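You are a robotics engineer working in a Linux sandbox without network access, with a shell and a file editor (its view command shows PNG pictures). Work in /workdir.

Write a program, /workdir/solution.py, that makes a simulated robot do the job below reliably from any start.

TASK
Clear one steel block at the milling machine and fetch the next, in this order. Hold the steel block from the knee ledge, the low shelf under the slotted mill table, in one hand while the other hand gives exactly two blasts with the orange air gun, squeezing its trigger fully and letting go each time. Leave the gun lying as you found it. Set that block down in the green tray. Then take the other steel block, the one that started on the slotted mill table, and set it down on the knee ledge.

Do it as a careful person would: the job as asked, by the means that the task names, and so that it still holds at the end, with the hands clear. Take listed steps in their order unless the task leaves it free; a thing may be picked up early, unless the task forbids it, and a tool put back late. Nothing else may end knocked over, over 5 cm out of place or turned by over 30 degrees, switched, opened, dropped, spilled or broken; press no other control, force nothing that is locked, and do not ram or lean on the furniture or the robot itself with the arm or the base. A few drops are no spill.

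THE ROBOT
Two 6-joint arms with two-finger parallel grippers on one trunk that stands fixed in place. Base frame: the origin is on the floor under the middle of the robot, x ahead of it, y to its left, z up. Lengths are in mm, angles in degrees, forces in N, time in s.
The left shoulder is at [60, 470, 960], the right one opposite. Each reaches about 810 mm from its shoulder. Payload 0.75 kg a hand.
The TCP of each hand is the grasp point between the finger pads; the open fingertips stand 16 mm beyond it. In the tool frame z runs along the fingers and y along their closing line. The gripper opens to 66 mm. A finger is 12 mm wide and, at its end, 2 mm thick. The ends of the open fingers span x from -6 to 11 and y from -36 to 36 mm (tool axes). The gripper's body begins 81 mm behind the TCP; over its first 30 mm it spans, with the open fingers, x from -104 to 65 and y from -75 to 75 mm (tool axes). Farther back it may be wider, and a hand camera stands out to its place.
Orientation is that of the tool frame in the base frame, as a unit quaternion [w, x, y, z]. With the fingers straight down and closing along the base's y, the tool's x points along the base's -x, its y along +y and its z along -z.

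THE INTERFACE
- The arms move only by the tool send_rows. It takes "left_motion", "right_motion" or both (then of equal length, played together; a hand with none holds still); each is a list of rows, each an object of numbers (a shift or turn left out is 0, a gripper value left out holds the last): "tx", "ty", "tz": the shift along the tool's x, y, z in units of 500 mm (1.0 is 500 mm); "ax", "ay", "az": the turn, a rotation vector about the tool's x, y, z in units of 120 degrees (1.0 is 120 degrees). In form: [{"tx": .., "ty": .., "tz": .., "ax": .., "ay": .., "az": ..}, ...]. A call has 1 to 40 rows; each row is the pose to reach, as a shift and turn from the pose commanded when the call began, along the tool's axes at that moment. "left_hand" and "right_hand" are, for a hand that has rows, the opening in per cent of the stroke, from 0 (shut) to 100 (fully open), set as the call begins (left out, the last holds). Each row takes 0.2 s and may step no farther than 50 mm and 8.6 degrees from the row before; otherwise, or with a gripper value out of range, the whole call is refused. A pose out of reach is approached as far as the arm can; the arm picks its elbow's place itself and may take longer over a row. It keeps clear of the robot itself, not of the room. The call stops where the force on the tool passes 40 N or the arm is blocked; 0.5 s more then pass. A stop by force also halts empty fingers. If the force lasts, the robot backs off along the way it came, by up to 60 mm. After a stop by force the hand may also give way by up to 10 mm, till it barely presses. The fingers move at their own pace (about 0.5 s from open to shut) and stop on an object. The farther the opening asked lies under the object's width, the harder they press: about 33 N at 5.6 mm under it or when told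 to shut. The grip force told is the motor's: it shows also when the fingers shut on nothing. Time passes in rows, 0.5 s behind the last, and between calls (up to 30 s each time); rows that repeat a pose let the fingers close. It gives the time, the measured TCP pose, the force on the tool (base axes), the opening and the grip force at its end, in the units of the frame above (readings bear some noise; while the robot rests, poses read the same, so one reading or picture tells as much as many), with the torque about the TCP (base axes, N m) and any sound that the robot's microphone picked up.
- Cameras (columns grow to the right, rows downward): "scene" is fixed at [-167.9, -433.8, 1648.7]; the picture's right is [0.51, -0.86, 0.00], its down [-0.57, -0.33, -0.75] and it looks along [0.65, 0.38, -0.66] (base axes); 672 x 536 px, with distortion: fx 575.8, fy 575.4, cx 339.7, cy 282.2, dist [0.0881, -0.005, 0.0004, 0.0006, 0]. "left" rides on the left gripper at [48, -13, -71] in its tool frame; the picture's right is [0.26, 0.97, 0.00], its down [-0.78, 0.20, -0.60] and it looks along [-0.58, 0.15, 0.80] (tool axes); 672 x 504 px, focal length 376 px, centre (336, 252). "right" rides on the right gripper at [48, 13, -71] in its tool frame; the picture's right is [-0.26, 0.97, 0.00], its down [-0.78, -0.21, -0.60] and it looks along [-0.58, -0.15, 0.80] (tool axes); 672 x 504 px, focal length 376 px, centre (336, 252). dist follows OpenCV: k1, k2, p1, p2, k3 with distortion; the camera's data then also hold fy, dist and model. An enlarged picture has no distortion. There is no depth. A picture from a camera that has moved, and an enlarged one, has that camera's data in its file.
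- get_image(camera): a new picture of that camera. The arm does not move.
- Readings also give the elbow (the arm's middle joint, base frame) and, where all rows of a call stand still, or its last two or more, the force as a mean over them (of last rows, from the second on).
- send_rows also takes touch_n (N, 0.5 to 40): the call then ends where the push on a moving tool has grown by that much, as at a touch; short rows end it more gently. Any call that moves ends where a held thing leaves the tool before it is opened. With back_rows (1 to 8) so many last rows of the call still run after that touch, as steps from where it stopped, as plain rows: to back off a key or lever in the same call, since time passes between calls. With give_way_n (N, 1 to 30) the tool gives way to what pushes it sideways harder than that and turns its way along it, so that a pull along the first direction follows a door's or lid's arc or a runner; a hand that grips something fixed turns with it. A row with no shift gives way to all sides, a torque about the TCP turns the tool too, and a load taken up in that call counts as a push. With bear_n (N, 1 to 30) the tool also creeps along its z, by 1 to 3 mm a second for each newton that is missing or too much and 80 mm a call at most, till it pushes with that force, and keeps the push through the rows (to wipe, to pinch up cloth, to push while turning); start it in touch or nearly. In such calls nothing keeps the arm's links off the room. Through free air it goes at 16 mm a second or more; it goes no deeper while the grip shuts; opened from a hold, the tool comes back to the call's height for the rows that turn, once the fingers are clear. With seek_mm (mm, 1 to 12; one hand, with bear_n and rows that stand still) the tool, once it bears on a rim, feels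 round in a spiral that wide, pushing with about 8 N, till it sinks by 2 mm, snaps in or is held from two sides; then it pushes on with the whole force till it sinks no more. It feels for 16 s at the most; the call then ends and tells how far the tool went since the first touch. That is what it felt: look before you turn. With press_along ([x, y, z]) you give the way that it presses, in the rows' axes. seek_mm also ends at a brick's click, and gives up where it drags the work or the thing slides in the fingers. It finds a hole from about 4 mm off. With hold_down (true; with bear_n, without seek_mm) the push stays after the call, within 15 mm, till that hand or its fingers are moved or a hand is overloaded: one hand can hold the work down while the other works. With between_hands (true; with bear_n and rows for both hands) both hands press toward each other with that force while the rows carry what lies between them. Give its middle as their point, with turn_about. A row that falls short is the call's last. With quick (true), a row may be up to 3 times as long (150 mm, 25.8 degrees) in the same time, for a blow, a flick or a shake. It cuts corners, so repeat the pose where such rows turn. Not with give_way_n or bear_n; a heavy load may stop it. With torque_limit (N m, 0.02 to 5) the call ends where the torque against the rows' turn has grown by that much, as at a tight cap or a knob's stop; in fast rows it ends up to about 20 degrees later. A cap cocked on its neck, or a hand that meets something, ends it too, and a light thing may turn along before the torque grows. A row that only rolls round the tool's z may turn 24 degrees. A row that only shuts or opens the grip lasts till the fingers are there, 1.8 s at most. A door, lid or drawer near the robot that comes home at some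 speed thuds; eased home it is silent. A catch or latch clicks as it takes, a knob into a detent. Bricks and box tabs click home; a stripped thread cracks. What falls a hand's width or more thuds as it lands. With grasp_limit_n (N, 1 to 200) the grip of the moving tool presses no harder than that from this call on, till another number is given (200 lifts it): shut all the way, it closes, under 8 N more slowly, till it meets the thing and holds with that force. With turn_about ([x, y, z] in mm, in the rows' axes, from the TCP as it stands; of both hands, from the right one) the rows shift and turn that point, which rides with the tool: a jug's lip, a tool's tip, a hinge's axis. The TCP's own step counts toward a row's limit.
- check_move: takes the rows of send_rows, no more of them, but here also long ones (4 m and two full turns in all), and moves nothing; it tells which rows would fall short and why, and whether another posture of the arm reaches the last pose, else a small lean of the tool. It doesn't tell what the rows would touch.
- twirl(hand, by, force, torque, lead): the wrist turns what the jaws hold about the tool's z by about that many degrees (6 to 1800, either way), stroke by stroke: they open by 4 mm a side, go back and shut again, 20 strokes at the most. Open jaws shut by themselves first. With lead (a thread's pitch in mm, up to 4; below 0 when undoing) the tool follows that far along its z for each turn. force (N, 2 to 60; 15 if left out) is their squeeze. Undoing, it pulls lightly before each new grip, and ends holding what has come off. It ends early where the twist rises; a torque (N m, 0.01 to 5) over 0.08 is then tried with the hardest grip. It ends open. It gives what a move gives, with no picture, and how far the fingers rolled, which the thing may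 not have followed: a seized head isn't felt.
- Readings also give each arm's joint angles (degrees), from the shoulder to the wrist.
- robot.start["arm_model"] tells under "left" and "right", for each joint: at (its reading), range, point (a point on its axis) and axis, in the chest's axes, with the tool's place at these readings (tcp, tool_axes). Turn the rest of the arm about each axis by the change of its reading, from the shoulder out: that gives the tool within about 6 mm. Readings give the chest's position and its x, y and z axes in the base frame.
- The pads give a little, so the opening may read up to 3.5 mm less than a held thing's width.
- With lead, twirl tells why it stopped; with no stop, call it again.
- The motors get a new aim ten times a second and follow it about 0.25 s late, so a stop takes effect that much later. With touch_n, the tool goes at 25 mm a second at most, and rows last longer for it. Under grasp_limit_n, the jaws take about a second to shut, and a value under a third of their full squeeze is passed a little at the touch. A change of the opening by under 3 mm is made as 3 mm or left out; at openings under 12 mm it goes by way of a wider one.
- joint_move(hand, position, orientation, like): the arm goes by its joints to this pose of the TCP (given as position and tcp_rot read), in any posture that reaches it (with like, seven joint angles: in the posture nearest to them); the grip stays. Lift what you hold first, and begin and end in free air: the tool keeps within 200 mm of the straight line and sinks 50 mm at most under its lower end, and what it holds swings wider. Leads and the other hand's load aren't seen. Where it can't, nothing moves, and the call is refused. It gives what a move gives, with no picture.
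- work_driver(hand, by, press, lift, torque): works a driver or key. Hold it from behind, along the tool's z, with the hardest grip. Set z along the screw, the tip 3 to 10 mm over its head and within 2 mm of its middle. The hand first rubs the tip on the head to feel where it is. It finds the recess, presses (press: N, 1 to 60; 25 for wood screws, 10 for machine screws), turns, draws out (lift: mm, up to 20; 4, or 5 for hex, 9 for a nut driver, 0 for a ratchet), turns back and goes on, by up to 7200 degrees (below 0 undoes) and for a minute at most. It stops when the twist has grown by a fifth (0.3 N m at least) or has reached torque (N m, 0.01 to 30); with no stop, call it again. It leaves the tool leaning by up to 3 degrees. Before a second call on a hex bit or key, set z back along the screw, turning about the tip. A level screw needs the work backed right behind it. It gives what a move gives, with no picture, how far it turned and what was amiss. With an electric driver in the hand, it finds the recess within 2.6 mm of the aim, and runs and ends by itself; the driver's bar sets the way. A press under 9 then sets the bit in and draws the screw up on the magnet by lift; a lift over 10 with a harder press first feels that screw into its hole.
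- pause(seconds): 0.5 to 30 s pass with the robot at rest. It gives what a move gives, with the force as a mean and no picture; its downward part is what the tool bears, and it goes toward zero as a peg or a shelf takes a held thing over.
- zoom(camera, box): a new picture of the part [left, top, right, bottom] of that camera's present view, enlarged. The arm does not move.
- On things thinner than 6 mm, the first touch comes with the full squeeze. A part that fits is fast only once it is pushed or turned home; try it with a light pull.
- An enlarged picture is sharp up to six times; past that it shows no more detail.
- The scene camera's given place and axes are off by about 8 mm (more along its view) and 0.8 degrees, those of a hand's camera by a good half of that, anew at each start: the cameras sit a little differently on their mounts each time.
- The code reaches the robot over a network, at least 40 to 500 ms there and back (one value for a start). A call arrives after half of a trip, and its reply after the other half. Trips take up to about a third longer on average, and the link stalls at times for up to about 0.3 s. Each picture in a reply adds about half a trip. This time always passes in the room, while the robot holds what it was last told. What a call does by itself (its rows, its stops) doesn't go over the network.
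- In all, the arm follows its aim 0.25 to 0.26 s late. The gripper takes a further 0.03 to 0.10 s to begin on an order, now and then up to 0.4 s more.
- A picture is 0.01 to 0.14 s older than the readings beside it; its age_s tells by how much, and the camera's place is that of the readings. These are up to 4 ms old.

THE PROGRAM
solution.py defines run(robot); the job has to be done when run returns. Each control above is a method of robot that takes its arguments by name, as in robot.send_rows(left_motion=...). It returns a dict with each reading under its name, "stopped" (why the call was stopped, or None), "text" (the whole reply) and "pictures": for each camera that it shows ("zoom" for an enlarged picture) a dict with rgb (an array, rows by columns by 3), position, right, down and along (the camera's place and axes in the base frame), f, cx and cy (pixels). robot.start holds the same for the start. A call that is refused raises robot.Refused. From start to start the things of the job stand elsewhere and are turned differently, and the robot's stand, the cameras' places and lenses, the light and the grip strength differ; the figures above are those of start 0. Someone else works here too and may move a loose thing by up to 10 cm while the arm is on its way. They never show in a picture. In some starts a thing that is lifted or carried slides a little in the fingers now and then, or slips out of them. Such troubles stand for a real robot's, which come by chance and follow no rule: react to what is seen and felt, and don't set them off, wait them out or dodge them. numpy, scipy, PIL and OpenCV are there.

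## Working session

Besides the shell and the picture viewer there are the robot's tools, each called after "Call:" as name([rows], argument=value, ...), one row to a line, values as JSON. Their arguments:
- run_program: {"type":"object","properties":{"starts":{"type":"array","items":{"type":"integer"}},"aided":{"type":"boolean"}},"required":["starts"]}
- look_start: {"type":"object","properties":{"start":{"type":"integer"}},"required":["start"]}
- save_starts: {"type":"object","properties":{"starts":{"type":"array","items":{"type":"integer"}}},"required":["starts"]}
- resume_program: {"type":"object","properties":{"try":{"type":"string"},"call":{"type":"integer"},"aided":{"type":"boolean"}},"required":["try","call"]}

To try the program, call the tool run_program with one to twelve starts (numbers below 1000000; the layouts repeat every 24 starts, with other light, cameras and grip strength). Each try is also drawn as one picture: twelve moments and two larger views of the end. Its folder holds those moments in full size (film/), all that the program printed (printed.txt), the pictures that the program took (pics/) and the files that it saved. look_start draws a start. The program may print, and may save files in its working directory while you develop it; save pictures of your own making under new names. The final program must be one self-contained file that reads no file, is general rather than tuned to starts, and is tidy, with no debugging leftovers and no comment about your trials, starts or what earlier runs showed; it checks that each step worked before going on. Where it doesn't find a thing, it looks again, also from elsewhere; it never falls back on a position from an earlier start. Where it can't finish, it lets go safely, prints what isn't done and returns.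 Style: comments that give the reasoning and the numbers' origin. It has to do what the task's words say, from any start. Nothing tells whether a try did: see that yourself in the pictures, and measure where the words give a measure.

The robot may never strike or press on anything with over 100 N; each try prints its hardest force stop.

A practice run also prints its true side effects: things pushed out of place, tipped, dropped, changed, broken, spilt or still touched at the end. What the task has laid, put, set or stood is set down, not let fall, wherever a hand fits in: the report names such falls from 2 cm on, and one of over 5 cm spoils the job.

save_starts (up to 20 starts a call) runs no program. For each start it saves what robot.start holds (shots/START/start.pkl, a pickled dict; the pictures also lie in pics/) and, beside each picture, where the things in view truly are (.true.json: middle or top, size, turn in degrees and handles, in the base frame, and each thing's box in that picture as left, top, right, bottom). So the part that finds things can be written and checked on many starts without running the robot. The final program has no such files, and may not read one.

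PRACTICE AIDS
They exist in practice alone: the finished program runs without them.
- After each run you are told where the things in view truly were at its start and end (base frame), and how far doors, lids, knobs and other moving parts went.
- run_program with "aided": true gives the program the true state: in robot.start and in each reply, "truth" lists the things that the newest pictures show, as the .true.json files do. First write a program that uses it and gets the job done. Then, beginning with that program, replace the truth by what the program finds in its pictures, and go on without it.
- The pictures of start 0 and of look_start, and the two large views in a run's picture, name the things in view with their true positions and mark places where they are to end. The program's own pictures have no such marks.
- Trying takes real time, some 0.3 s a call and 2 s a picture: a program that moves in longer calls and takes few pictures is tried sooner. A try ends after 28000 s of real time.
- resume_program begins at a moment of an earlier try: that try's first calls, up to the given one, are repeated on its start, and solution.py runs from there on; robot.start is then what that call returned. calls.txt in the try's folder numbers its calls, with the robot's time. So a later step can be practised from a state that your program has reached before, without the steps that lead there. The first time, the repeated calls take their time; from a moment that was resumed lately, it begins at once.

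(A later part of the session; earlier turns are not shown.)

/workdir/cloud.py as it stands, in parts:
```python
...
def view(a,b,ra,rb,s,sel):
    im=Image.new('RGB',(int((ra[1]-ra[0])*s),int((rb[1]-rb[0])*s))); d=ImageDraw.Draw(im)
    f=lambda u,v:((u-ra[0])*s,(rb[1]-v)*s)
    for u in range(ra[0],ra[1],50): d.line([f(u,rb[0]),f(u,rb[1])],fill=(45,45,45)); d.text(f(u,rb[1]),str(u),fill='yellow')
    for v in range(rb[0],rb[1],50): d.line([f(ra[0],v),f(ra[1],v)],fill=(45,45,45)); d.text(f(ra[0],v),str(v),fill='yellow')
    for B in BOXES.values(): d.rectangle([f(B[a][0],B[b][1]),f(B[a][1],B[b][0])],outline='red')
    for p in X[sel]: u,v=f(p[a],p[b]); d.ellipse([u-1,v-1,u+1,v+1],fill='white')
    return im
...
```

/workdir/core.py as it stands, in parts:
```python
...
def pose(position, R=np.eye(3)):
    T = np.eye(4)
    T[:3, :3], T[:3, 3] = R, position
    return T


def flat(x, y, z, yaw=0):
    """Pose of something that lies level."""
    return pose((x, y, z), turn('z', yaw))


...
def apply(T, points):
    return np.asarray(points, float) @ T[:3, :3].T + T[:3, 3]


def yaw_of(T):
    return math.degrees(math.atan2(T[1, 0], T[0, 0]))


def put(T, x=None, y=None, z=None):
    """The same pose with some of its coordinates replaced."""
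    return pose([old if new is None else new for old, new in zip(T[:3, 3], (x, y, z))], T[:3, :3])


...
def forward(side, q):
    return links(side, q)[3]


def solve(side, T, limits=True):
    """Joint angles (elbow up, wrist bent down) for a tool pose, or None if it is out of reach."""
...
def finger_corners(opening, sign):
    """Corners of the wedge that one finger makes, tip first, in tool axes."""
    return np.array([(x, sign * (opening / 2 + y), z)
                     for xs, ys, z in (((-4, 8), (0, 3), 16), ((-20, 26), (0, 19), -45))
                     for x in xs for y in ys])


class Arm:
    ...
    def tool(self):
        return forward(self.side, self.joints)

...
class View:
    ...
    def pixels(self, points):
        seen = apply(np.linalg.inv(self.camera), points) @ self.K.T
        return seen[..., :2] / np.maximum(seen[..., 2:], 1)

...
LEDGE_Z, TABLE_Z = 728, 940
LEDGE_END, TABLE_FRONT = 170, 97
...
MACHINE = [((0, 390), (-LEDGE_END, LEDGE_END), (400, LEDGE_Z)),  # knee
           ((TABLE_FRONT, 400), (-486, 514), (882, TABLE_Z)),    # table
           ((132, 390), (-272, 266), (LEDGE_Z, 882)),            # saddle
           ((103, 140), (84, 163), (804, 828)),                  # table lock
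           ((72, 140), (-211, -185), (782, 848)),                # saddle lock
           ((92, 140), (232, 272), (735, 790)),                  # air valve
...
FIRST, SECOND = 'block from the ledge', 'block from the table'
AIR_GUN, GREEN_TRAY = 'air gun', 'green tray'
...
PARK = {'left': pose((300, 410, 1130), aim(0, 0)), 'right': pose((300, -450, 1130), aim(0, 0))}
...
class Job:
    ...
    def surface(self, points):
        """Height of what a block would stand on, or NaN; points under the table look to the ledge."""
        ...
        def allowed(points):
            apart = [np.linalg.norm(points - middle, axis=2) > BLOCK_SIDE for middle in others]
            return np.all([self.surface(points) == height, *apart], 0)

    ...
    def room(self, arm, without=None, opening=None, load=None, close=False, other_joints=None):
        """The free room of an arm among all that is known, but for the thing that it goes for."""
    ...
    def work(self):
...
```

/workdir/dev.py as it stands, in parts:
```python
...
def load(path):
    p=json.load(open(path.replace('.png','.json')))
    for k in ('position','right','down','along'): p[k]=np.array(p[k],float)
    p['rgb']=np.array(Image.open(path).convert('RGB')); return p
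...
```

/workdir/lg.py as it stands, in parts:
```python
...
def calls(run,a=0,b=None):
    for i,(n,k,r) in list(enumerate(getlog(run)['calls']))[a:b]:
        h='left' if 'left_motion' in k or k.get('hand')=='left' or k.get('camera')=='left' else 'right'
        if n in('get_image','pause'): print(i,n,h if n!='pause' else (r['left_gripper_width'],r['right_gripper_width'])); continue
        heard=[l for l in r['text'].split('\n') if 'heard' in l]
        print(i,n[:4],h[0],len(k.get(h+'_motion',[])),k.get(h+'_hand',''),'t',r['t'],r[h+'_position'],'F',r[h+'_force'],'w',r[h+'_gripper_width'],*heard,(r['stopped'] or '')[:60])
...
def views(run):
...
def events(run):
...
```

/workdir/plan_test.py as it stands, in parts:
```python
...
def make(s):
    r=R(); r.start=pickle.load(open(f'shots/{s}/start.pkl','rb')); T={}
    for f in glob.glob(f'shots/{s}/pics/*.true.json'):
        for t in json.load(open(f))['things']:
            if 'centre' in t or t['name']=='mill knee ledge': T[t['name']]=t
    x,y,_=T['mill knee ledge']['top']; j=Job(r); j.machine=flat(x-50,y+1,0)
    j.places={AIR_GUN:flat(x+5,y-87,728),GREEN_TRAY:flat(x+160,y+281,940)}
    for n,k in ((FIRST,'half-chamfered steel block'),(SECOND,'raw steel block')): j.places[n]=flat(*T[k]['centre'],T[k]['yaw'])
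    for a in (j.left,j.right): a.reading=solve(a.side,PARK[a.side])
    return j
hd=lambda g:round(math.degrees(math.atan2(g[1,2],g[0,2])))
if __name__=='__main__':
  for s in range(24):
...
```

Call:
run_program(starts=[1,4,16,23])

```text
start 1: the program ran to its end; ended at 225 s after 116 calls; force stops 0; side effects: none; picture: runs/009_start1/film.png
truly, at the start (base frame, mm): half-chamfered steel block middle [413.0, -29.0, 746.0], turned 77.0 degrees; orange air gun trigger middle [417.0, -234.0, 738.0], turned to -0.0 degrees (shut 0.0, open 14.0); green tray top [560.0, 105.0, 942.0], turned -91.0 degrees; raw steel block middle [633.0, -313.0, 958.0], turned -175.0 degrees; mill knee ledge top [400.0, -175.0, 728.0], turned -90.0 degrees; left table handwheel middle [558.0, 385.0, 873.0], turned to 0.0 degrees (shut 0.0, open 360.0); mains switch middle [458.0, -225.0, 1422.0], turned to 90.0 degrees (shut 0.0, open 90.0); spindle middle [625.0, -170.0, 1168.0], turned to 0.0 degrees (shut 0.0, open 360.0); quill lock lever middle [593.0, -298.0, 1332.0], turned to 0.0 degrees (shut 0.0, open 80.0); saddle lock lever middle [463.0, -372.0, 805.0], turned to 0.0 degrees (shut 0.0, open 70.0); quill middle [625.0, -170.0, 1292.0], slid to -0.0 (shut 0.0, open 60.0); speed dial middle [458.0, -225.0, 1475.0], turned to 0.0 degrees (shut -50.0, open 50.0); mill table middle [599.0, -146.0, 911.0], slid to 0.0 (shut -60.0, open 60.0); air blow gun middle [402.0, -201.0, 739.0], turned -94.0 degrees; flat file middle [631.0, -576.0, 947.0], turned -94.0 degrees; table lock lever middle [470.0, -35.0, 815.0], turned to 0.0 degrees (shut 0.0, open 70.0)
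truly, at the end (base frame, mm): half-chamfered steel block middle [560.0, 104.0, 962.0], turned 63.0 degrees; orange air gun trigger middle [416.0, -240.0, 738.0], turned to -0.0 degrees (shut 0.0, open 14.0); green tray top [560.0, 105.0, 942.0], turned -91.0 degrees; raw steel block middle [633.0, -313.0, 958.0], turned -175.0 degrees; mill knee ledge top [400.0, -175.0, 728.0], turned -90.0 degrees; flat file middle [631.0, -576.0, 947.0], turned -94.0 degrees; left table handwheel middle [558.0, 385.0, 873.0], turned to 0.0 degrees (shut 0.0, open 360.0); saddle lock lever middle [463.0, -372.0, 805.0], turned to 0.0 degrees (shut 0.0, open 70.0); quill lock lever middle [593.0, -298.0, 1332.0], turned to 0.0 degrees (shut 0.0, open 80.0); mains switch middle [458.0, -225.0, 1422.0], turned to 90.0 degrees (shut 0.0, open 90.0); spindle middle [625.0, -170.0, 1168.0], turned to 0.0 degrees (shut 0.0, open 360.0); green tray middle [560.0, 105.0, 954.0], turned -90.0 degrees; speed dial middle [458.0, -225.0, 1475.0], turned to 0.0 degrees (shut -50.0, open 50.0); air blow gun middle [401.0, -207.0, 739.0], turned -94.0 degrees
truly, parts that move: orange air gun trigger turns from 0 (shut) to 14 (open) degrees: -0 at the start, -0 to 14 on the way, -0 at the end; left table handwheel turns from 0 (shut) to 360 (open) degrees: 0 at the start, 0 to 0 on the way, 0 at the end; mains switch turns from 0 (shut) to 90 (open) degrees: 90 at the start, 90 to 90 on the way, 90 at the end; spindle turns from 0 (shut) to 360 (open) degrees: 0 at the start, 0 to 0 on the way, 0 at the end; quill lock lever turns from 0 (shut) to 80 (open) degrees: 0 at the start, 0 to 0 on the way, 0 at the end; saddle lock lever turns from 0 (shut) to 70 (open) degrees: 0 at the start, 0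 to 0 on the way, 0 at the end; quill slides from 0 (shut) to 60 (open) mm: -0 at the start, -0 to -0 on the way, -0 at the end; speed dial turns from -50 (shut) to 50 (open) degrees: 0 at the start, 0 to 0 on the way, 0 at the end
no clear grasp for the block from the table
no clear grasp for the block from the table
no clear grasp for the block from the table
no clear grasp for the block from the table
no clear grasp for the block from the table
no clear grasp for the block from the table
Not done: setting the block from the table on the ledge

start 4: the program ran to its end; ended at 242 s after 129 calls; force stops 0; side effects: none; picture: runs/009_start4/film.png
truly, at the start (base frame, mm): half-chamfered steel block middle [443.0, 78.0, 746.0], turned 85.0 degrees; orange air gun trigger middle [417.0, -134.0, 738.0], turned to -0.0 degrees (shut 0.0, open 14.0); green tray top [560.0, 206.0, 942.0], turned -91.0 degrees; raw steel block middle [557.0, -283.0, 958.0], turned 3.0 degrees; mill knee ledge top [400.0, -75.0, 728.0], turned -90.0 degrees; spindle middle [625.0, -70.0, 1168.0], turned to 0.0 degrees (shut 0.0, open 360.0); green tray middle [560.0, 206.0, 954.0], turned -90.0 degrees; quill lock lever middle [593.0, -198.0, 1332.0], turned to 0.0 degrees (shut 0.0, open 80.0); table lock lever middle [470.0, 65.0, 815.0], turned to 0.0 degrees (shut 0.0, open 70.0); saddle lock lever middle [463.0, -272.0, 805.0], turned to 0.0 degrees (shut 0.0, open 70.0); quill middle [625.0, -70.0, 1292.0], slid to -0.0 (shut 0.0, open 60.0); mill table middle [599.0, -46.0, 911.0], slid to 0.0 (shut -60.0, open 60.0); air blow gun middle [402.0, -101.0, 739.0], turned -94.0 degrees; flat file middle [631.0, -476.0, 947.0], turned -94.0 degrees
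truly, at the end (base frame, mm): half-chamfered steel block middle [563.0, 205.0, 962.0], turned 69.0 degrees; orange air gun trigger middle [416.0, -137.0, 738.0], turned to -0.0 degrees (shut 0.0, open 14.0); green tray top [560.0, 206.0, 942.0], turned -91.0 degrees; mill knee ledge top [400.0, -75.0, 728.0], turned -90.0 degrees; flat file middle [631.0, -476.0, 947.0], turned -94.0 degrees; left table handwheel middle [558.0, 486.0, 873.0], turned to 0.0 degrees (shut 0.0, open 360.0); green tray middle [560.0, 206.0, 954.0], turned -90.0 degrees; saddle lock lever middle [463.0, -272.0, 805.0], turned to 0.0 degrees (shut 0.0, open 70.0); right table handwheel middle [578.0, -586.0, 858.0], turned to 0.0 degrees (shut 0.0, open 360.0); quill lock lever middle [593.0, -198.0, 1332.0], turned to 0.0 degrees (shut 0.0, open 80.0)
truly, parts that move: orange air gun trigger turns from 0 (shut) to 14 (open) degrees: -0 at the start, -0 to 14 on the way, -0 at the end; spindle turns from 0 (shut) to 360 (open) degrees: 0 at the start, 0 to 0 on the way, 0 at the end; quill lock lever turns from 0 (shut) to 80 (open) degrees: 0 at the start, 0 to 0 on the way, 0 at the end; table lock lever turns from 0 (shut) to 70 (open) degrees: 0 at the start, 0 to 0 on the way, 0 at the end; saddle lock lever turns from 0 (shut) to 70 (open) degrees: 0 at the start, 0 to 0 on the way, 0 at the end; quill slides from 0 (shut) to 60 (open) mm: -0 at the start, -0 to -0 on the way, -0 at the end; mill table slides from -60 (shut) to 60 (open) mm: 0 at the start, 0 to 0 on the way, 0 at the end; left table handwheel turns from 0 (shut) to 360 (open) degrees: 0 at the start, 0 to 0 on the way, 0 at the end
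Done.

start 16: the program ran to its end; ended at 290 s after 129 calls; force stops 0; side effects: none; picture: runs/009_start16/film.png
truly, at the start (base frame, mm): half-chamfered steel block middle [422.0, 76.0, 746.0], turned 10.0 degrees; orange air gun trigger middle [417.0, -134.0, 738.0], turned to -0.0 degrees (shut 0.0, open 14.0); green tray top [560.0, 206.0, 942.0], turned -91.0 degrees; raw steel block middle [661.0, -284.0, 958.0], turned 75.0 degrees; mill knee ledge top [400.0, -75.0, 728.0], turned -90.0 degrees; table lock lever middle [470.0, 65.0, 815.0], turned to 0.0 degrees (shut 0.0, open 70.0); saddle lock lever middle [463.0, -272.0, 805.0], turned to 0.0 degrees (shut 0.0, open 70.0); green tray middle [560.0, 206.0, 954.0], turned -90.0 degrees; air blow gun middle [402.0, -101.0, 739.0], turned -94.0 degrees; spindle middle [625.0, -70.0, 1168.0], turned to 0.0 degrees (shut 0.0, open 360.0); mill table middle [599.0, -46.0, 911.0], slid to 0.0 (shut -60.0, open 60.0); mains switch middle [458.0, -125.0, 1422.0], turned to 90.0 degrees (shut 0.0, open 90.0); quill lock lever middle [593.0, -198.0, 1332.0], turned to 0.0 degrees (shut 0.0, open 80.0); quill middle [625.0, -70.0, 1292.0], slid to -0.0 (shut 0.0, open 60.0); saddle middle [615.0, -75.0, 806.0], slid to 0.0 (shut -20.0, open 40.0); flat file middle [631.0, -476.0, 947.0], turned -94.0 degrees
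truly, at the end (base frame, mm): half-chamfered steel block middle [564.0, 206.0, 962.0], turned -19.0 degrees; orange air gun trigger middle [415.0, -137.0, 738.0], turned to -0.0 degrees (shut 0.0, open 14.0); green tray top [560.0, 206.0, 942.0], turned -91.0 degrees; raw steel block middle [387.0, 62.0, 746.0], turned 120.0 degrees; mill knee ledge top [400.0, -75.0, 728.0], turned -90.0 degrees; flat file middle [631.0, -476.0, 947.0], turned -94.0 degrees; left table handwheel middle [558.0, 486.0, 873.0], turned to 0.0 degrees (shut 0.0, open 360.0); green tray middle [560.0, 206.0, 954.0], turned -90.0 degrees; saddle lock lever middle [463.0, -272.0, 805.0], turned to 0.0 degrees (shut 0.0, open 70.0); right table handwheel middle [578.0, -586.0, 858.0], turned to 0.0 degrees (shut 0.0, open 360.0); quill lock lever middle [593.0, -198.0, 1332.0], turned to 0.0 degrees (shut 0.0, open 80.0)
truly, parts that move: orange air gun trigger turns from 0 (shut) to 14 (open) degrees: -0 at the start, -0 to 14 on the way, -0 at the end; table lock lever turns from 0 (shut) to 70 (open) degrees: 0 at the start, 0 to 0 on the way, 0 at the end; saddle lock lever turns from 0 (shut) to 70 (open) degrees: 0 at the start, 0 to 0 on the way, 0 at the end; spindle turns from 0 (shut) to 360 (open) degrees: 0 at the start, 0 to 0 on the way, 0 at the end; mill table slides from -60 (shut) to 60 (open) mm: 0 at the start, 0 to 0 on the way, 0 at the end; mains switch turns from 0 (shut) to 90 (open) degrees: 90 at the start, 90 to 90 on the way, 90 at the end; quill lock lever turns from 0 (shut) to 80 (open) degrees: 0 at the start, 0 to 0 on the way, 0 at the end; quill slides from 0 (shut) to 60 (open) mm: -0 at the start, -0 to -0 on the way, -0 at the end
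Done.

start 23: the program ran to its end; ended at 181 s after 94 calls; force stops 0; side effects: none; picture: runs/009_start23/film.png
truly, at the start (base frame, mm): half-chamfered steel block middle [423.0, 73.0, 746.0], turned 37.0 degrees; orange air gun trigger middle [417.0, -134.0, 738.0], turned to -0.0 degrees (shut 0.0, open 14.0); green tray top [560.0, 206.0, 942.0], turned -91.0 degrees; raw steel block middle [558.0, -409.0, 958.0], turned -9.0 degrees; mill knee ledge top [400.0, -75.0, 728.0], turned -90.0 degrees; mains switch middle [458.0, -125.0, 1422.0], turned to 90.0 degrees (shut 0.0, open 90.0); spindle middle [625.0, -70.0, 1168.0], turned to 0.0 degrees (shut 0.0, open 360.0); quill lock lever middle [593.0, -198.0, 1332.0], turned to 0.0 degrees (shut 0.0, open 80.0); green tray middle [560.0, 206.0, 954.0], turned -90.0 degrees; table lock lever middle [470.0, 65.0, 815.0], turned to 0.0 degrees (shut 0.0, open 70.0); saddle lock lever middle [463.0, -272.0, 805.0], turned to 0.0 degrees (shut 0.0, open 70.0); quill middle [625.0, -70.0, 1292.0], slid to -0.0 (shut 0.0, open 60.0); speed dial middle [458.0, -125.0, 1475.0], turned to 0.0 degrees (shut -50.0, open 50.0); mill table middle [599.0, -46.0, 911.0], slid to 0.0 (shut -60.0, open 60.0); air blow gun middle [402.0, -101.0, 739.0], turned -94.0 degrees; flat file middle [631.0, -476.0, 947.0], turned -94.0 degrees
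truly, at the end (base frame, mm): half-chamfered steel block middle [427.0, 68.0, 747.0], turned -10.0 degrees; orange air gun trigger middle [417.0, -134.0, 738.0], turned to -0.0 degrees (shut 0.0, open 14.0); green tray top [560.0, 206.0, 942.0], turned -91.0 degrees; raw steel block middle [558.0, -409.0, 958.0], turned -9.0 degrees; mill knee ledge top [400.0, -75.0, 728.0], turned -90.0 degrees; flat file middle [631.0, -476.0, 947.0], turned -94.0 degrees; left table handwheel middle [558.0, 486.0, 873.0], turned to 0.0 degrees (shut 0.0, open 360.0); green tray middle [560.0, 206.0, 954.0], turned -90.0 degrees; saddle lock lever middle [463.0, -272.0, 805.0], turned to 0.0 degrees (shut 0.0, open 70.0); right table handwheel middle [578.0, -586.0, 858.0], turned to 0.0 degrees (shut 0.0, open 360.0); quill lock lever middle [593.0, -198.0, 1332.0], turned to 0.0 degrees (shut 0.0, open 80.0)
truly, parts that move: orange air gun trigger turns from 0 (shut) to 14 (open) degrees: -0 at the start, -0 to -0 on the way, -0 at the end; mains switch turns from 0 (shut) to 90 (open) degrees: 90 at the start, 90 to 90 on the way, 90 at the end; spindle turns from 0 (shut) to 360 (open) degrees: 0 at the start, 0 to 0 on the way, 0 at the end; quill lock lever turns from 0 (shut) to 80 (open) degrees: 0 at the start, 0 to 0 on the way, 0 at the end; table lock lever turns from 0 (shut) to 70 (open) degrees: 0 at the start, 0 to 0 on the way, 0 at the end; saddle lock lever turns from 0 (shut) to 70 (open) degrees: 0 at the start, 0 to 0 on the way, 0 at the end; quill slides from 0 (shut) to 60 (open) mm: -0 at the start, -0 to -0 on the way, -0 at the end; speed dial turns from -50 (shut) to 50 (open) degrees: 0 at the start, 0 to 0 on the way, 0 at the end
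no clear way for the right arm
no clear way for the right arm
no clear way for the right arm
no clear way for the right arm
no clear way for the right arm
no clear way for the right arm
Not done: the two blasts; setting the block from the ledge in the tray; setting the block from the table on the ledge
```

View /workdir/runs/009_start4/film.png

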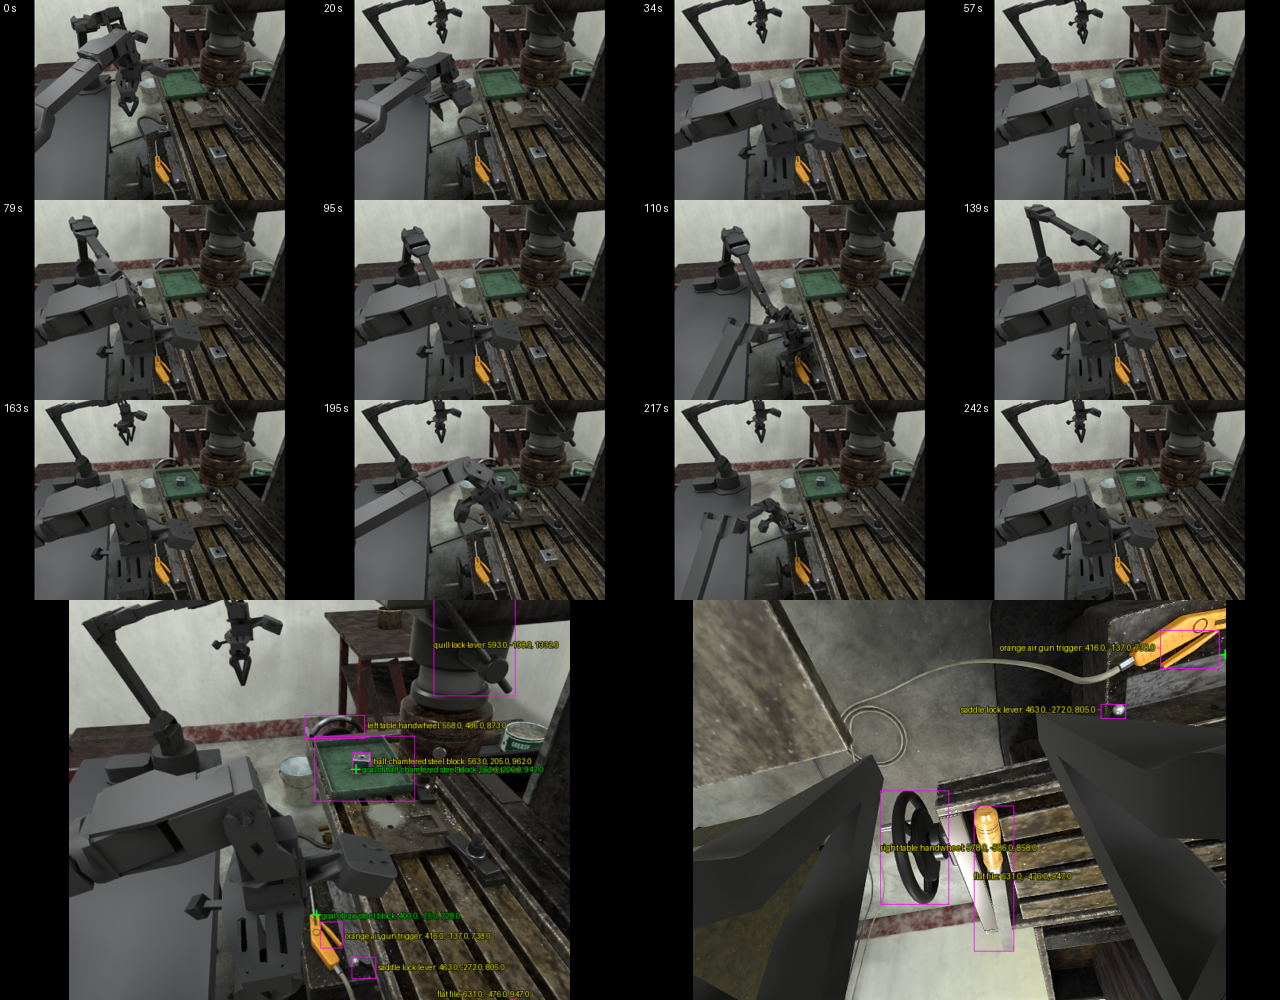

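```bash
cd /workdir && python - <<'E'
from lg import *
for s in (4,16,23,1):
    print(s); events(f'009_start{s}')
calls('009_start4',30)
E
```

```text
4
  32 machine  0.64 [356. -72.   0.] 0.0 
  32 coloured air gun 0.72 [ 410. -160.  728.] 0.0 
  32 coloured green tray 0.84 [566. 208. 940.] 0.0 
  35 block  0.87 [447.3  79.1 746. ] -6.0 
  37 block  0.76 [446.3  79.2 746. ] -6.0 
  50 coloured air gun 0.59 [ 411. -162.  728.] 1.5 
  54 coloured air gun 0.81 [ 411. -161.  728.] 0.0 
  65 coloured air gun 0.63 [ 411.1 -166.   728. ] 1.5 
  74 coloured green tray 0.15 [566. 204. 940.] 0.0 
  89 block  0.83 [568.6 207.5 962. ] -20.7 
  94 block  0.82 [ 563.1 -280.   958. ] 3.0 
  97 block  0.29 [ 556.1 -292.2  958. ] 12.0 
  99 block  0.86 [ 592.1 -297.   958. ] 0.0 
  101 block  0.84 [ 592.1 -297.   958. ] 0.0 
  127 block  0.88 [390.7  64.7 746. ] 15.6 
16
  32 machine  0.7 [348. -72.   0.] 0.0 
  32 coloured air gun 0.74 [ 404. -161.  728.] 0.0 
  32 coloured green tray 0.84 [562. 208. 940.] 0.0 
  35 block  0.89 [421.7  78.5 746. ] 10.5 
  37 block  0.82 [421.9  77.6 746. ] 10.5 
  49 coloured air gun 0.56 [ 404. -162.  728.] 1.5 
  54 coloured air gun 0.77 [ 404. -161.  728.] 0.0 
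  67 coloured air gun 0.62 [ 403. -165.  728.] 1.5 
  76 coloured green tray 0.15 [562. 204. 940.] -2.5 
  90 block  0.85 [563.5 207.8 962. ] -19.1 
  95 block  0.4 [ 531. -434.  958.] 0.0 
  97 block  0.84 [ 659.  -284.9  958. ] -13.5 
  100 block  0.84 [ 659.  -284.9  958. ] -15.0 
  127 block  0.87 [385.8  63.6 746. ] 30.4 
23
  32 machine  0.69 [350. -74.   0.] 0.0 
  32 coloured air gun 0.73 [ 404. -162.  728.] 0.0 
  32 coloured green tray 0.84 [560. 210. 940.] 0.0 
  35 block  0.87 [421.1  75.4 746. ] 37.5 
  37 block  0.71 [421.1  75.4 746. ] 34.5 
1
  32 machine  0.66 [ 346. -176.    0.] 0.0 
  32 coloured air gun 0.73 [ 402. -263.  728.] 0.0 
  32 coloured green tray 0.8 [556. 104. 940.] 0.0 
  36 block  0.87 [410.1 -31.5 746. ] -12.0 
  38 block  0.72 [409.1 -31.3 746. ] -12.0 
  49 coloured air gun 0.55 [ 403. -264.  728.] 1.5 
  52 coloured air gun 0.8 [ 404. -265.  728.] 0.0 
  63 coloured air gun 0.63 [ 402. -270.  728.] 0.0 
  72 coloured green tray 0.12 [556. 104. 940.] 0.0 
  83 block  0.81 [558.5 102.9 962. ] -26.0 
  88 block  0.39 [ 666. -528.  958.] 1.5 
  90 block  0.41 [ 614. -536.  958.] 1.5 
  92 block  0.39 [ 467.1 -541.8  958. ] 15.0 
  94 block  0.87 [ 631.7 -315.1  958. ] 6.0 
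30 get_image left
31 send l 21  t 56.8 [298.0, 410.8, 1131.2] F [9.2, -3.7, 5.7] w 66.0 
32 send l 1 84.84848484848484 t 70.0 [295.8, 411.7, 1131.1] F [3.5, -2.5, 1.1] w 55.9 
33 send l 38  t 78.5 [345.2, 90.3, 939.6] F [-6.7, 13.9, 0.1] w 55.9 
34 get_image left
35 send l 11  t 82.7 [411.6, 88.2, 793.1] F [0.6, -3.8, 5.0] w 55.9 
36 get_image left
37 send l 2  t 84.2 [418.0, 89.4, 780.1] F [-7.5, 10.1, 6.6] w 55.9 
38 send l 1  t 84.9 [419.5, 89.3, 779.2] F [-1.7, 0.9, -2.1] w 55.9 
39 send l 1  t 85.7 [421.1, 90.2, 782.1] F [0.7, 1.0, -7.2] w 55.9 
40 send l 5  t 87.3 [447.8, 85.3, 754.4] F [-9.0, 10.3, 7.7] w 55.9 
41 send l 1 0.0 t 88.8 [448.2, 84.9, 754.5] F [-6.6, 8.6, 5.3] w 41.9 
42 pause (41.9, 66.0)
43 send l 3  t 91.0 [445.2, 89.2, 764.8] F [9.3, -11.1, -16.4] w 41.9 
44 send l 2  t 92.1 [447.2, 87.8, 775.6] F [-0.1, 2.5, -13.7] w 41.9 
45 pause (41.9, 66.0)
46 send l 4  t 94.6 [409.9, 77.0, 782.5] F [8.6, -13.5, -15.5] w 41.9 
47 send l 1  t 95.5 [407.6, 79.7, 781.8] F [4.8, -10.0, -16.1] w 41.9 
48 send r 34  t 103.1 [360.8, -162.4, 783.7] F [-8.8, -12.4, 5.4] w 66.0 
49 get_image right
50 send r 2  t 105.0 [363.0, -163.2, 791.3] F [9.9, 15.8, -7.8] w 66.0 
51 send r 6  t 106.7 [404.8, -161.7, 774.0] F [-11.7, -14.7, 4.7] w 66.0 
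52 send r 1  t 107.5 [406.4, -162.5, 772.5] F [-12.0, -15.6, 4.7] w 66.0 
53 get_image right
54 send r 5  t 110.0 [406.1, -161.7, 748.8] F [-11.3, -13.9, 6.0] w 66.0 
55 pause (41.9, 66.0)
56 send r 1 0.0 t 113.0 [407.1, -161.5, 747.9] F [-6.1, -6.6, 5.7] w 37.4 heard: click 
57 send r 1 100.0 t 114.0 [407.5, -161.3, 747.7] F [-5.8, -6.0, 4.7] w 66.0 
58 pause (41.9, 66.0)
59 send r 1 0.0 t 116.5 [407.6, -161.3, 747.4] F [-1.4, -1.1, 4.0] w 37.7 heard: click 
60 send r 1 100.0 t 117.5 [407.8, -161.1, 747.0] F [-0.6, -1.5, 1.7] w 65.8 
61 send r 1 100.0 t 118.3 [407.8, -161.1, 746.9] F [-1.6, -0.8, 3.3] w 65.8 
62 send r 4  t 119.7 [408.3, -164.2, 770.9] F [12.4, 14.9, -9.0] w 65.8 
63 send r 7  t 121.6 [361.8, -162.1, 793.6] F [9.8, 16.1, -7.1] w 65.8 
64 get_image right
65 send r 34  t 130.3 [288.4, -452.1, 1133.7] F [9.3, 2.2, 6.7] w 65.8 
66 pause (41.9, 65.8)
67 send l 1  t 132.2 [408.1, 80.2, 787.7] F [-0.7, 2.8, -11.8] w 41.9 
68 send l 2  t 133.1 [394.1, 77.8, 813.6] F [8.8, -12.4, -15.2] w 41.9 
69 send l 9  t 135.5 [387.9, 81.7, 1008.4] F [-0.1, 0.6, -13.4] w 41.9 
70 send l 4  t 136.9 [474.0, 75.9, 1010.6] F [-12.3, 14.1, -7.7] w 41.9 
71 send l 6  t 138.7 [476.8, 211.0, 1014.9] F [13.0, -12.0, -3.1] w 41.9 
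72 send l 4  t 140.0 [561.9, 211.0, 1006.6] F [-16.2, 8.0, -8.8] w 41.9 
73 get_image left
74 send l 4  t 141.7 [565.1, 210.8, 984.4] F [2.6, -1.3, 3.2] w 41.9 
75 send l 1  t 142.5 [563.3, 211.4, 979.6] F [18.1, -8.8, -3.7] w 41.9 
76 send l 1  t 143.3 [562.4, 211.5, 979.2] F [0.1, -0.3, -14.8] w 41.9 
77 send l 1  t 144.2 [563.9, 211.3, 982.1] F [2.8, 0.5, -12.4] w 41.9 
78 send l 1  t 145.0 [562.3, 209.3, 980.4] F [11.2, -5.6, -1.0] w 41.9 
79 send l 1  t 145.8 [562.9, 210.7, 978.3] F [1.5, -2.5, 1.8] w 41.9 
80 send l 1  t 146.6 [563.2, 211.6, 970.3] F [4.0, -0.3, 2.4] w 41.9 
81 send l 1  t 147.3 [563.6, 211.2, 968.1] F [5.2, -1.3, 5.6] w 41.9 
82 send l 1  t 148.1 [564.5, 210.3, 967.9] F [1.9, -2.5, 7.7] w 41.9 
83 send l 1  t 148.9 [565.0, 210.8, 968.0] F [3.5, 0.4, -2.0] w 41.9 
84 pause (41.9, 65.8)
85 send l 1 84.84848484848484 t 150.9 [564.8, 208.6, 968.7] F [10.7, -7.1, 2.5] w 55.9 
86 send l 7  t 152.9 [527.6, 222.9, 1019.8] F [15.7, -6.5, -0.2] w 55.9 
87 send l 2  t 153.9 [527.6, 224.7, 1003.4] F [-12.1, 8.0, -4.1] w 55.9 
88 get_image left
89 send l 40  t 163.4 [327.2, 392.1, 1125.2] F [11.2, -2.9, 5.6] w 55.9 
90 send l 7  t 165.4 [291.6, 406.2, 1135.3] F [9.4, -3.2, 6.8] w 55.9 
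91 send r 1 84.84848484848484 t 166.3 [286.5, -452.4, 1133.6] F [1.4, 1.3, -2.2] w 55.6 
92 send r 32  t 173.6 [540.7, -439.9, 1134.9] F [-15.3, 3.7, -7.3] w 55.6 
93 get_image right
94 send r 40  t 184.7 [535.7, -365.9, 1072.4] F [16.1, 2.6, 5.1] w 55.6 
95 send r 34  t 192.1 [523.0, -288.2, 999.5] F [2.1, 0.1, 6.0] w 55.6 
96 get_image right
97 send r 9  t 195.3 [467.4, -286.0, 1144.3] F [2.7, 0.6, -7.6] w 55.6 
98 get_image right
99 send r 10  t 199.3 [559.9, -302.2, 1001.4] F [-14.9, -5.1, -2.8] w 55.6 
100 get_image right
101 send r 2  t 200.9 [566.2, -303.3, 994.1] F [-14.0, -5.6, -2.2] w 55.6 
102 send r 6  t 202.7 [589.0, -302.8, 960.4] F [-15.7, -5.6, -1.1] w 55.6 
103 send r 1 0.0 t 203.7 [589.9, -302.5, 960.4] F [-15.9, -6.0, -0.4] w 41.9 
104 pause (55.9, 41.9)
105 send r 3  t 205.9 [586.6, -302.9, 967.0] F [1.4, 0.5, -13.7] w 41.9 
106 send r 2  t 206.9 [588.4, -304.2, 983.0] F [6.3, 1.1, -11.4] w 41.9 
107 pause (55.9, 41.9)
108 send r 1  t 208.8 [588.5, -302.8, 1007.1] F [2.0, 1.3, -12.0] w 41.9 
109 send r 5  t 210.4 [475.9, -305.9, 1014.4] F [15.0, 6.8, -1.3] w 41.9 
110 send r 11  t 213.2 [473.4, -64.0, 1006.1] F [-15.0, -17.4, -10.3] w 41.9 
111 send r 5  t 214.8 [394.4, -4.1, 1007.6] F [-10.6, -21.2, -10.9] w 41.9 
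112 send r 9  t 217.1 [390.4, 53.0, 806.4] F [-9.2, -21.0, 0.6] w 41.9 
113 send r 2  t 218.1 [394.5, 52.7, 771.4] F [-10.5, -20.3, 2.3] w 41.9 
114 send r 1  t 218.9 [395.1, 52.4, 764.9] F [-9.8, -21.8, 1.8] w 41.9 
115 send r 1  t 219.7 [394.2, 53.7, 761.6] F [1.4, 3.6, 0.4] w 41.9 
116 send r 1  t 220.4 [394.0, 51.8, 755.6] F [-8.5, -19.7, 2.2] w 41.9 
117 send r 1  t 221.2 [393.8, 53.1, 753.9] F [-9.3, -20.6, 2.4] w 41.9 
118 send r 1  t 222.0 [394.1, 54.2, 748.6] F [-8.7, -19.7, 3.0] w 41.9 
119 send r 1  t 222.8 [395.0, 54.2, 748.0] F [3.7, 7.8, 3.1] w 41.9 
120 send r 1  t 223.8 [395.8, 56.0, 748.2] F [-10.9, -20.3, 7.3] w 41.9 
121 send r 1  t 224.5 [395.7, 57.1, 748.1] F [-10.3, -21.4, 3.0] w 41.9 
122 pause (55.9, 41.9)
123 send r 1 84.84848484848484 t 226.6 [396.3, 59.1, 749.5] F [-7.0, -15.2, 3.5] w 55.9 
124 send r 7  t 228.6 [369.0, 51.2, 797.5] F [8.6, 20.3, -7.9] w 55.9 
125 send r 1  t 229.3 [367.5, 49.3, 796.9] F [-0.2, -1.2, 3.9] w 55.9 
126 get_image right
127 send r 40  t 238.9 [367.7, -386.3, 1116.7] F [12.2, 5.5, 5.8] w 55.9 
128 send r 11  t 241.7 [290.1, -450.8, 1134.2] F [10.4, 2.2, 7.4] w 55.9 
```

```bash
cd /workdir && cat > sim.py <<'E'
"""Kinematic stand-in for the robot: exact moves, perception from the truth (with visibility)."""
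import pickle,glob,json,time,sys,io,contextlib,traceback
exec(open('core.py').read())
def truth(s):
    T={}
    for f in glob.glob(f'shots/{s}/pics/*.true.json'):
        for t in json.load(open(f))['things']:
            if 'centre' in t or t['name']=='mill knee ledge': T[t['name']]=t
    x,y,_=T['mill knee ledge']['top']
    W={'M':flat(x-50,y+1,0),AIR_GUN:flat(x+5,y-87,728),GREEN_TRAY:flat(x+160,y+281,940)}
    for n,k in ((FIRST,'half-chamfered steel block'),(SECOND,'raw steel block')): W[n]=flat(*T[k]['centre'],T[k]['yaw'])
    return W
class Robot:
    class Refused(Exception): pass
    def pause(s,**k): return None
class Arm_(Arm):
    def __init__(s,robot,side):
        s.robot,s.side=robot,side; s.offsets=np.zeros(6); s.sag=np.zeros(6); s.load=None; s.opening=66; s.reading=solve(side,PARK[side]); s.true=None
    def note(s,r): pass
    def follow(s,path):
        j=s.robot.job; W=s.robot.W
        if len(path)==0: return
        for q in path:
            T=forward(s.side,q)
            if s.true:
                B=T@s.true[1]; h=float(j.surface(B[:3,3]))
                if B[2,3]-18<h: q=solve(s.side,put(T,z=T[2,3]+h-(B[2,3]-18)),False)
            s.reading=q; s.robot.rows+=1
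            if j.machine is not None and s.robot.check:
                keep=j.places; j.places={n:T for n,T in W.items() if n!='M' and not any(a.true and a.true[0]==n for a in (j.left,j.right)) and np.linalg.norm(T[:3,3]-s.tool[:3,3])>(30 if n!=GREEN_TRAY else 0)}
                r=j.room(s,load=s.load)(q); j.places=keep
                if r<s.robot.least[0]: s.robot.least=(round(r,1),s.side,[f.name for f in traceback.extract_stack()][-5:-1])
        if s.true: W[s.true[0]]=s.tool@s.true[1]
    def grip(s,opening):
        W=s.robot.W; s.opening=opening
        if opening==0:
            for n in (FIRST,SECOND):
                if np.linalg.norm(W[n][:3,3]-s.tool[:3,3])<16: s.opening=42; s.true=(n,np.linalg.inv(s.tool)@W[n])
            if np.linalg.norm(W[AIR_GUN][:3,3]-s.tool[:3,3])<30: s.opening=38
        elif s.true:
            s.robot.set[s.true[0]]=(hd(s.tool),round((yaw_of(W[s.true[0]])+45)%90-45)); s.true=None
hd=lambda g:round(math.degrees(math.atan2(g[1,2],g[0,2])))
Arm=Arm_
class V(View):
    def __init__(s,arm):
        s.W=arm.robot.W; sg=1 if arm.side=='left' else -1
        R=np.array([[.26*sg,.97,0],[-.78,.2*sg,-.6],[-.58,.15*sg,.8]]).T
        s.mount=pose((48,-13*sg,-71),Rotation.from_matrix(R).as_matrix()); s.camera=arm.tool@s.mount; s.K=np.array([[376,0,336],[0,376,252],[0,0,1.]])
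        hidden=np.zeros((504,672),np.uint8)
        for c in [finger_corners(arm.opening,g) for g in (-1,1)]: cv2.fillConvexPoly(hidden,cv2.convexHull(s.pixels(apply(arm.tool,c)).astype(np.int32)),1)
        s.free=1-cv2.dilate(hidden,np.ones((25,25),np.uint8))
    def sees(s,P):
        u=s.pixels(P)
        if not(0<u[0]<671 and 0<u[1]<503 and s.free[int(u[1]),int(u[0])]): return False
        X=apply(np.linalg.inv(s.W['M']),np.linspace(P,s.camera[:3,3],40)[1:])
        return not any(((X>np.array(b)[:,0])&(X<np.array(b)[:,1])).all(1).any() for b in MACHINE)
def find_block(view,near,reach,surface,allowed,toppled=False):
    for n in (FIRST,SECOND):
        T=view.W[n]; P=apply(T,[(x,y,18) for x in (-21,0,21) for y in (-21,0,21)])
        if np.linalg.norm((T-near)[:2,3])<reach and abs(T[2,3]-18-surface)<3 and sum(map(view.sees,P))>=7 and allowed(T[None,None,:3,3]+[0,0,18])[0,0]:
            return 0.8,flat(*T[:3,3],yaw_of(near)+(yaw_of(T)-yaw_of(near)+45)%90-45)
    return 0.3,near
def find_coloured(name,views,*a,**k): return 0.7,views[0].W[name]
class Sim(Job):
    def look(s,arm): s.robot.looks+=1; return V(arm)
    def survey(s):
        W=s.robot.W; s.machine=W['M']; s.places={n:W[n] for n in (AIR_GUN,GREEN_TRAY)}
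        s.missing={FIRST:apply(s.machine,(45,LEDGE_END,LEDGE_Z)),SECOND:apply(s.machine,(250,-250,TABLE_Z))}
    def plan_grasp(s,arm,n):
        g=super().plan_grasp(arm,n); s.robot.grasps[n]=(hd(g),round(math.degrees(math.acos(-g[2,2]))),'F' if g[2,0]*g[2,2]<0 else 'N'); return g
def simulate(W,check=True):
    r=Robot(); r.W=W; r.rows=r.looks=0; r.least=(99,); r.check=check; r.set={}; r.grasps={}; j=r.job=Sim(r); out=io.StringIO(); t=time.time()
    with contextlib.redirect_stdout(out): j.work()
    lines=list(dict.fromkeys(out.getvalue().strip().split('\n')))
    return lines[-1]=='Done.',f"rows {r.rows} looks {r.looks} cpu {time.time()-t:.0f} least {r.least} grasps {list(r.grasps.values())} set {list(r.set.values())} {[l[:45] for l in lines[:-1]]}",j
def one(s):
    ok,txt,_=simulate(truth(s)); return f"{s} {'ok' if ok else 'FAIL'} {txt}"
if __name__=='__main__':
    from multiprocessing import Pool
    for l in Pool(2).imap(one,[int(a) for a in sys.argv[1:]] or range(24)): print(l,flush=True)
E
export OMP_NUM_THREADS=1 OPENBLAS_NUM_THREADS=1; time python sim.py
```

```text
0 ok rows 440 looks 12 cpu 4 least (np.float64(-2.6), 'right', ['persist', 'blow_off', 'settle', 'glide']) grasps [(14, 27, 'F'), (13, 33, 'N')] set [(-16, -16), (13, 13)] []
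1 FAIL rows 333 looks 8 cpu 4 least (np.float64(-2.6), 'right', ['persist', 'blow_off', 'settle', 'glide']) grasps [(-13, 39, 'F')] set [(-28, -28)] ['no clear grasp for the block from the table']
2 ok rows 439 looks 10 cpu 3 least (np.float64(-2.6), 'right', ['persist', 'blow_off', 'settle', 'glide']) grasps [(-31, 45, 'F'), (15, 45, 'N')] set [(-16, -16), (15, 15)] []
3 ok rows 420 looks 10 cpu 3 least (np.float64(-2.6), 'right', ['persist', 'blow_off', 'settle', 'glide']) grasps [(14, 27, 'F'), (8, 39, 'N')] set [(-16, -16), (8, 8)] []
4 ok rows 466 looks 10 cpu 4 least (np.float64(-2.6), 'right', ['persist', 'blow_off', 'settle', 'glide']) grasps [(-5, 45, 'F'), (3, 45, 'F')] set [(-20, -20), (33, 33)] []
5 ok rows 416 looks 10 cpu 4 least (np.float64(-2.6), 'right', ['persist', 'blow_off', 'settle', 'glide']) grasps [(-16, 33, 'F'), (2, 39, 'N')] set [(-16, -16), (2, 2)] []
6 FAIL rows 146 looks 2 cpu 2 least (np.float64(7.0), 'left', ['set_down', 'withdraw', 'settle', 'glide']) grasps [(-21, 20, 'F')] set [(-21, -21)] ['no room for both hands at the ledge']
7 ok rows 424 looks 10 cpu 4 least (np.float64(-2.6), 'right', ['persist', 'blow_off', 'settle', 'glide']) grasps [(16, 39, 'F'), (35, 39, 'N')] set [(-14, -14), (-25, -25)] []
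8 ok rows 444 looks 10 cpu 4 least (np.float64(-2.6), 'right', ['persist', 'blow_off', 'settle', 'glide']) grasps [(-2, 39, 'F'), (-43, 45, 'F')] set [(-17, -17), (2, 2)] []
9 ok rows 454 looks 10 cpu 4 least (np.float64(-2.6), 'right', ['persist', 'blow_off', 'settle', 'glide']) grasps [(-3, 27, 'F'), (-31, 45, 'F')] set [(-18, -18), (14, 14)] []
10 FAIL rows 169 looks 2 cpu 3 least (np.float64(7.0), 'left', ['set_down', 'withdraw', 'settle', 'glide']) grasps [(-25, 45, 'F')] set [(-10, -10)] ['no clear way for the right arm']
11 ok rows 439 looks 12 cpu 4 least (np.float64(-2.6), 'right', ['persist', 'blow_off', 'settle', 'glide']) grasps [(14, 27, 'F'), (7, 39, 'N')] set [(-16, -16), (7, 7)] []
12 FAIL rows 349 looks 11 cpu 5 least (np.float64(-2.6), 'right', ['persist', 'blow_off', 'settle', 'glide']) grasps [(-1, 20, 'F'), (52, 33, 'F')] set [(-16, -16), (67, -23)] ['no clear way for the right arm']
13 ok rows 422 looks 11 cpu 4 least (np.float64(-2.6), 'right', ['persist', 'blow_off', 'settle', 'glide']) grasps [(5, 33, 'F'), (-46, 45, 'N')] set [(-10, -10), (14, 14)] []
14 ok rows 448 looks 10 cpu 4 least (np.float64(-2.6), 'right', ['persist', 'blow_off', 'settle', 'glide']) grasps [(4, 39, 'F'), (-76, 39, 'F')] set [(-11, -11), (14, 14)] []
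15 ok rows 448 looks 10 cpu 4 least (np.float64(-2.6), 'right', ['persist', 'blow_off', 'settle', 'glide']) grasps [(26, 27, 'F'), (-37, 39, 'F')] set [(-4, -4), (8, 8)] []
16 ok rows 461 looks 10 cpu 3 least (np.float64(-2.6), 'right', ['persist', 'blow_off', 'settle', 'glide']) grasps [(10, 39, 'F'), (-15, 45, 'F')] set [(-20, -20), (15, 15)] []
17 ok rows 416 looks 10 cpu 4 least (np.float64(-2.6), 'right', ['persist', 'blow_off', 'settle', 'glide']) grasps [(-23, 45, 'F'), (19, 39, 'N')] set [(-8, -8), (19, 19)] []
18 ok rows 431 looks 10 cpu 3 least (np.float64(-2.6), 'right', ['persist', 'blow_off', 'settle', 'glide']) grasps [(17, 33, 'F'), (-19, 45, 'N')] set [(-13, -13), (11, 11)] []
19 ok rows 437 looks 12 cpu 3 least (np.float64(-2.6), 'right', ['persist', 'blow_off', 'settle', 'glide']) grasps [(6, 39, 'F'), (-9, 39, 'N')] set [(-9, -9), (6, 6)] []
20 ok rows 418 looks 10 cpu 3 least (np.float64(-2.6), 'right', ['persist', 'blow_off', 'settle', 'glide']) grasps [(14, 39, 'F'), (10, 33, 'N')] set [(-16, -16), (10, 10)] []
21 ok rows 418 looks 10 cpu 4 least (np.float64(-2.6), 'right', ['persist', 'blow_off', 'settle', 'glide']) grasps [(14, 27, 'F'), (72, 27, 'N')] set [(-16, -16), (57, -33)] []
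22 ok rows 384 looks 10 cpu 4 least (np.float64(-2.6), 'right', ['persist', 'blow_off', 'settle', 'glide']) grasps [(11, 39, 'F'), (45, 39, 'F')] set [(-19, -19), (75, -15)] []
23 FAIL rows 170 looks 2 cpu 3 least (np.float64(7.0), 'left', ['set_down', 'withdraw', 'settle', 'glide']) grasps [(37, 45, 'F')] set [(-8, -8)] ['no clear way for the right arm']
real	0m44.893s
user	1m27.316s
sys	0m0.325s
```

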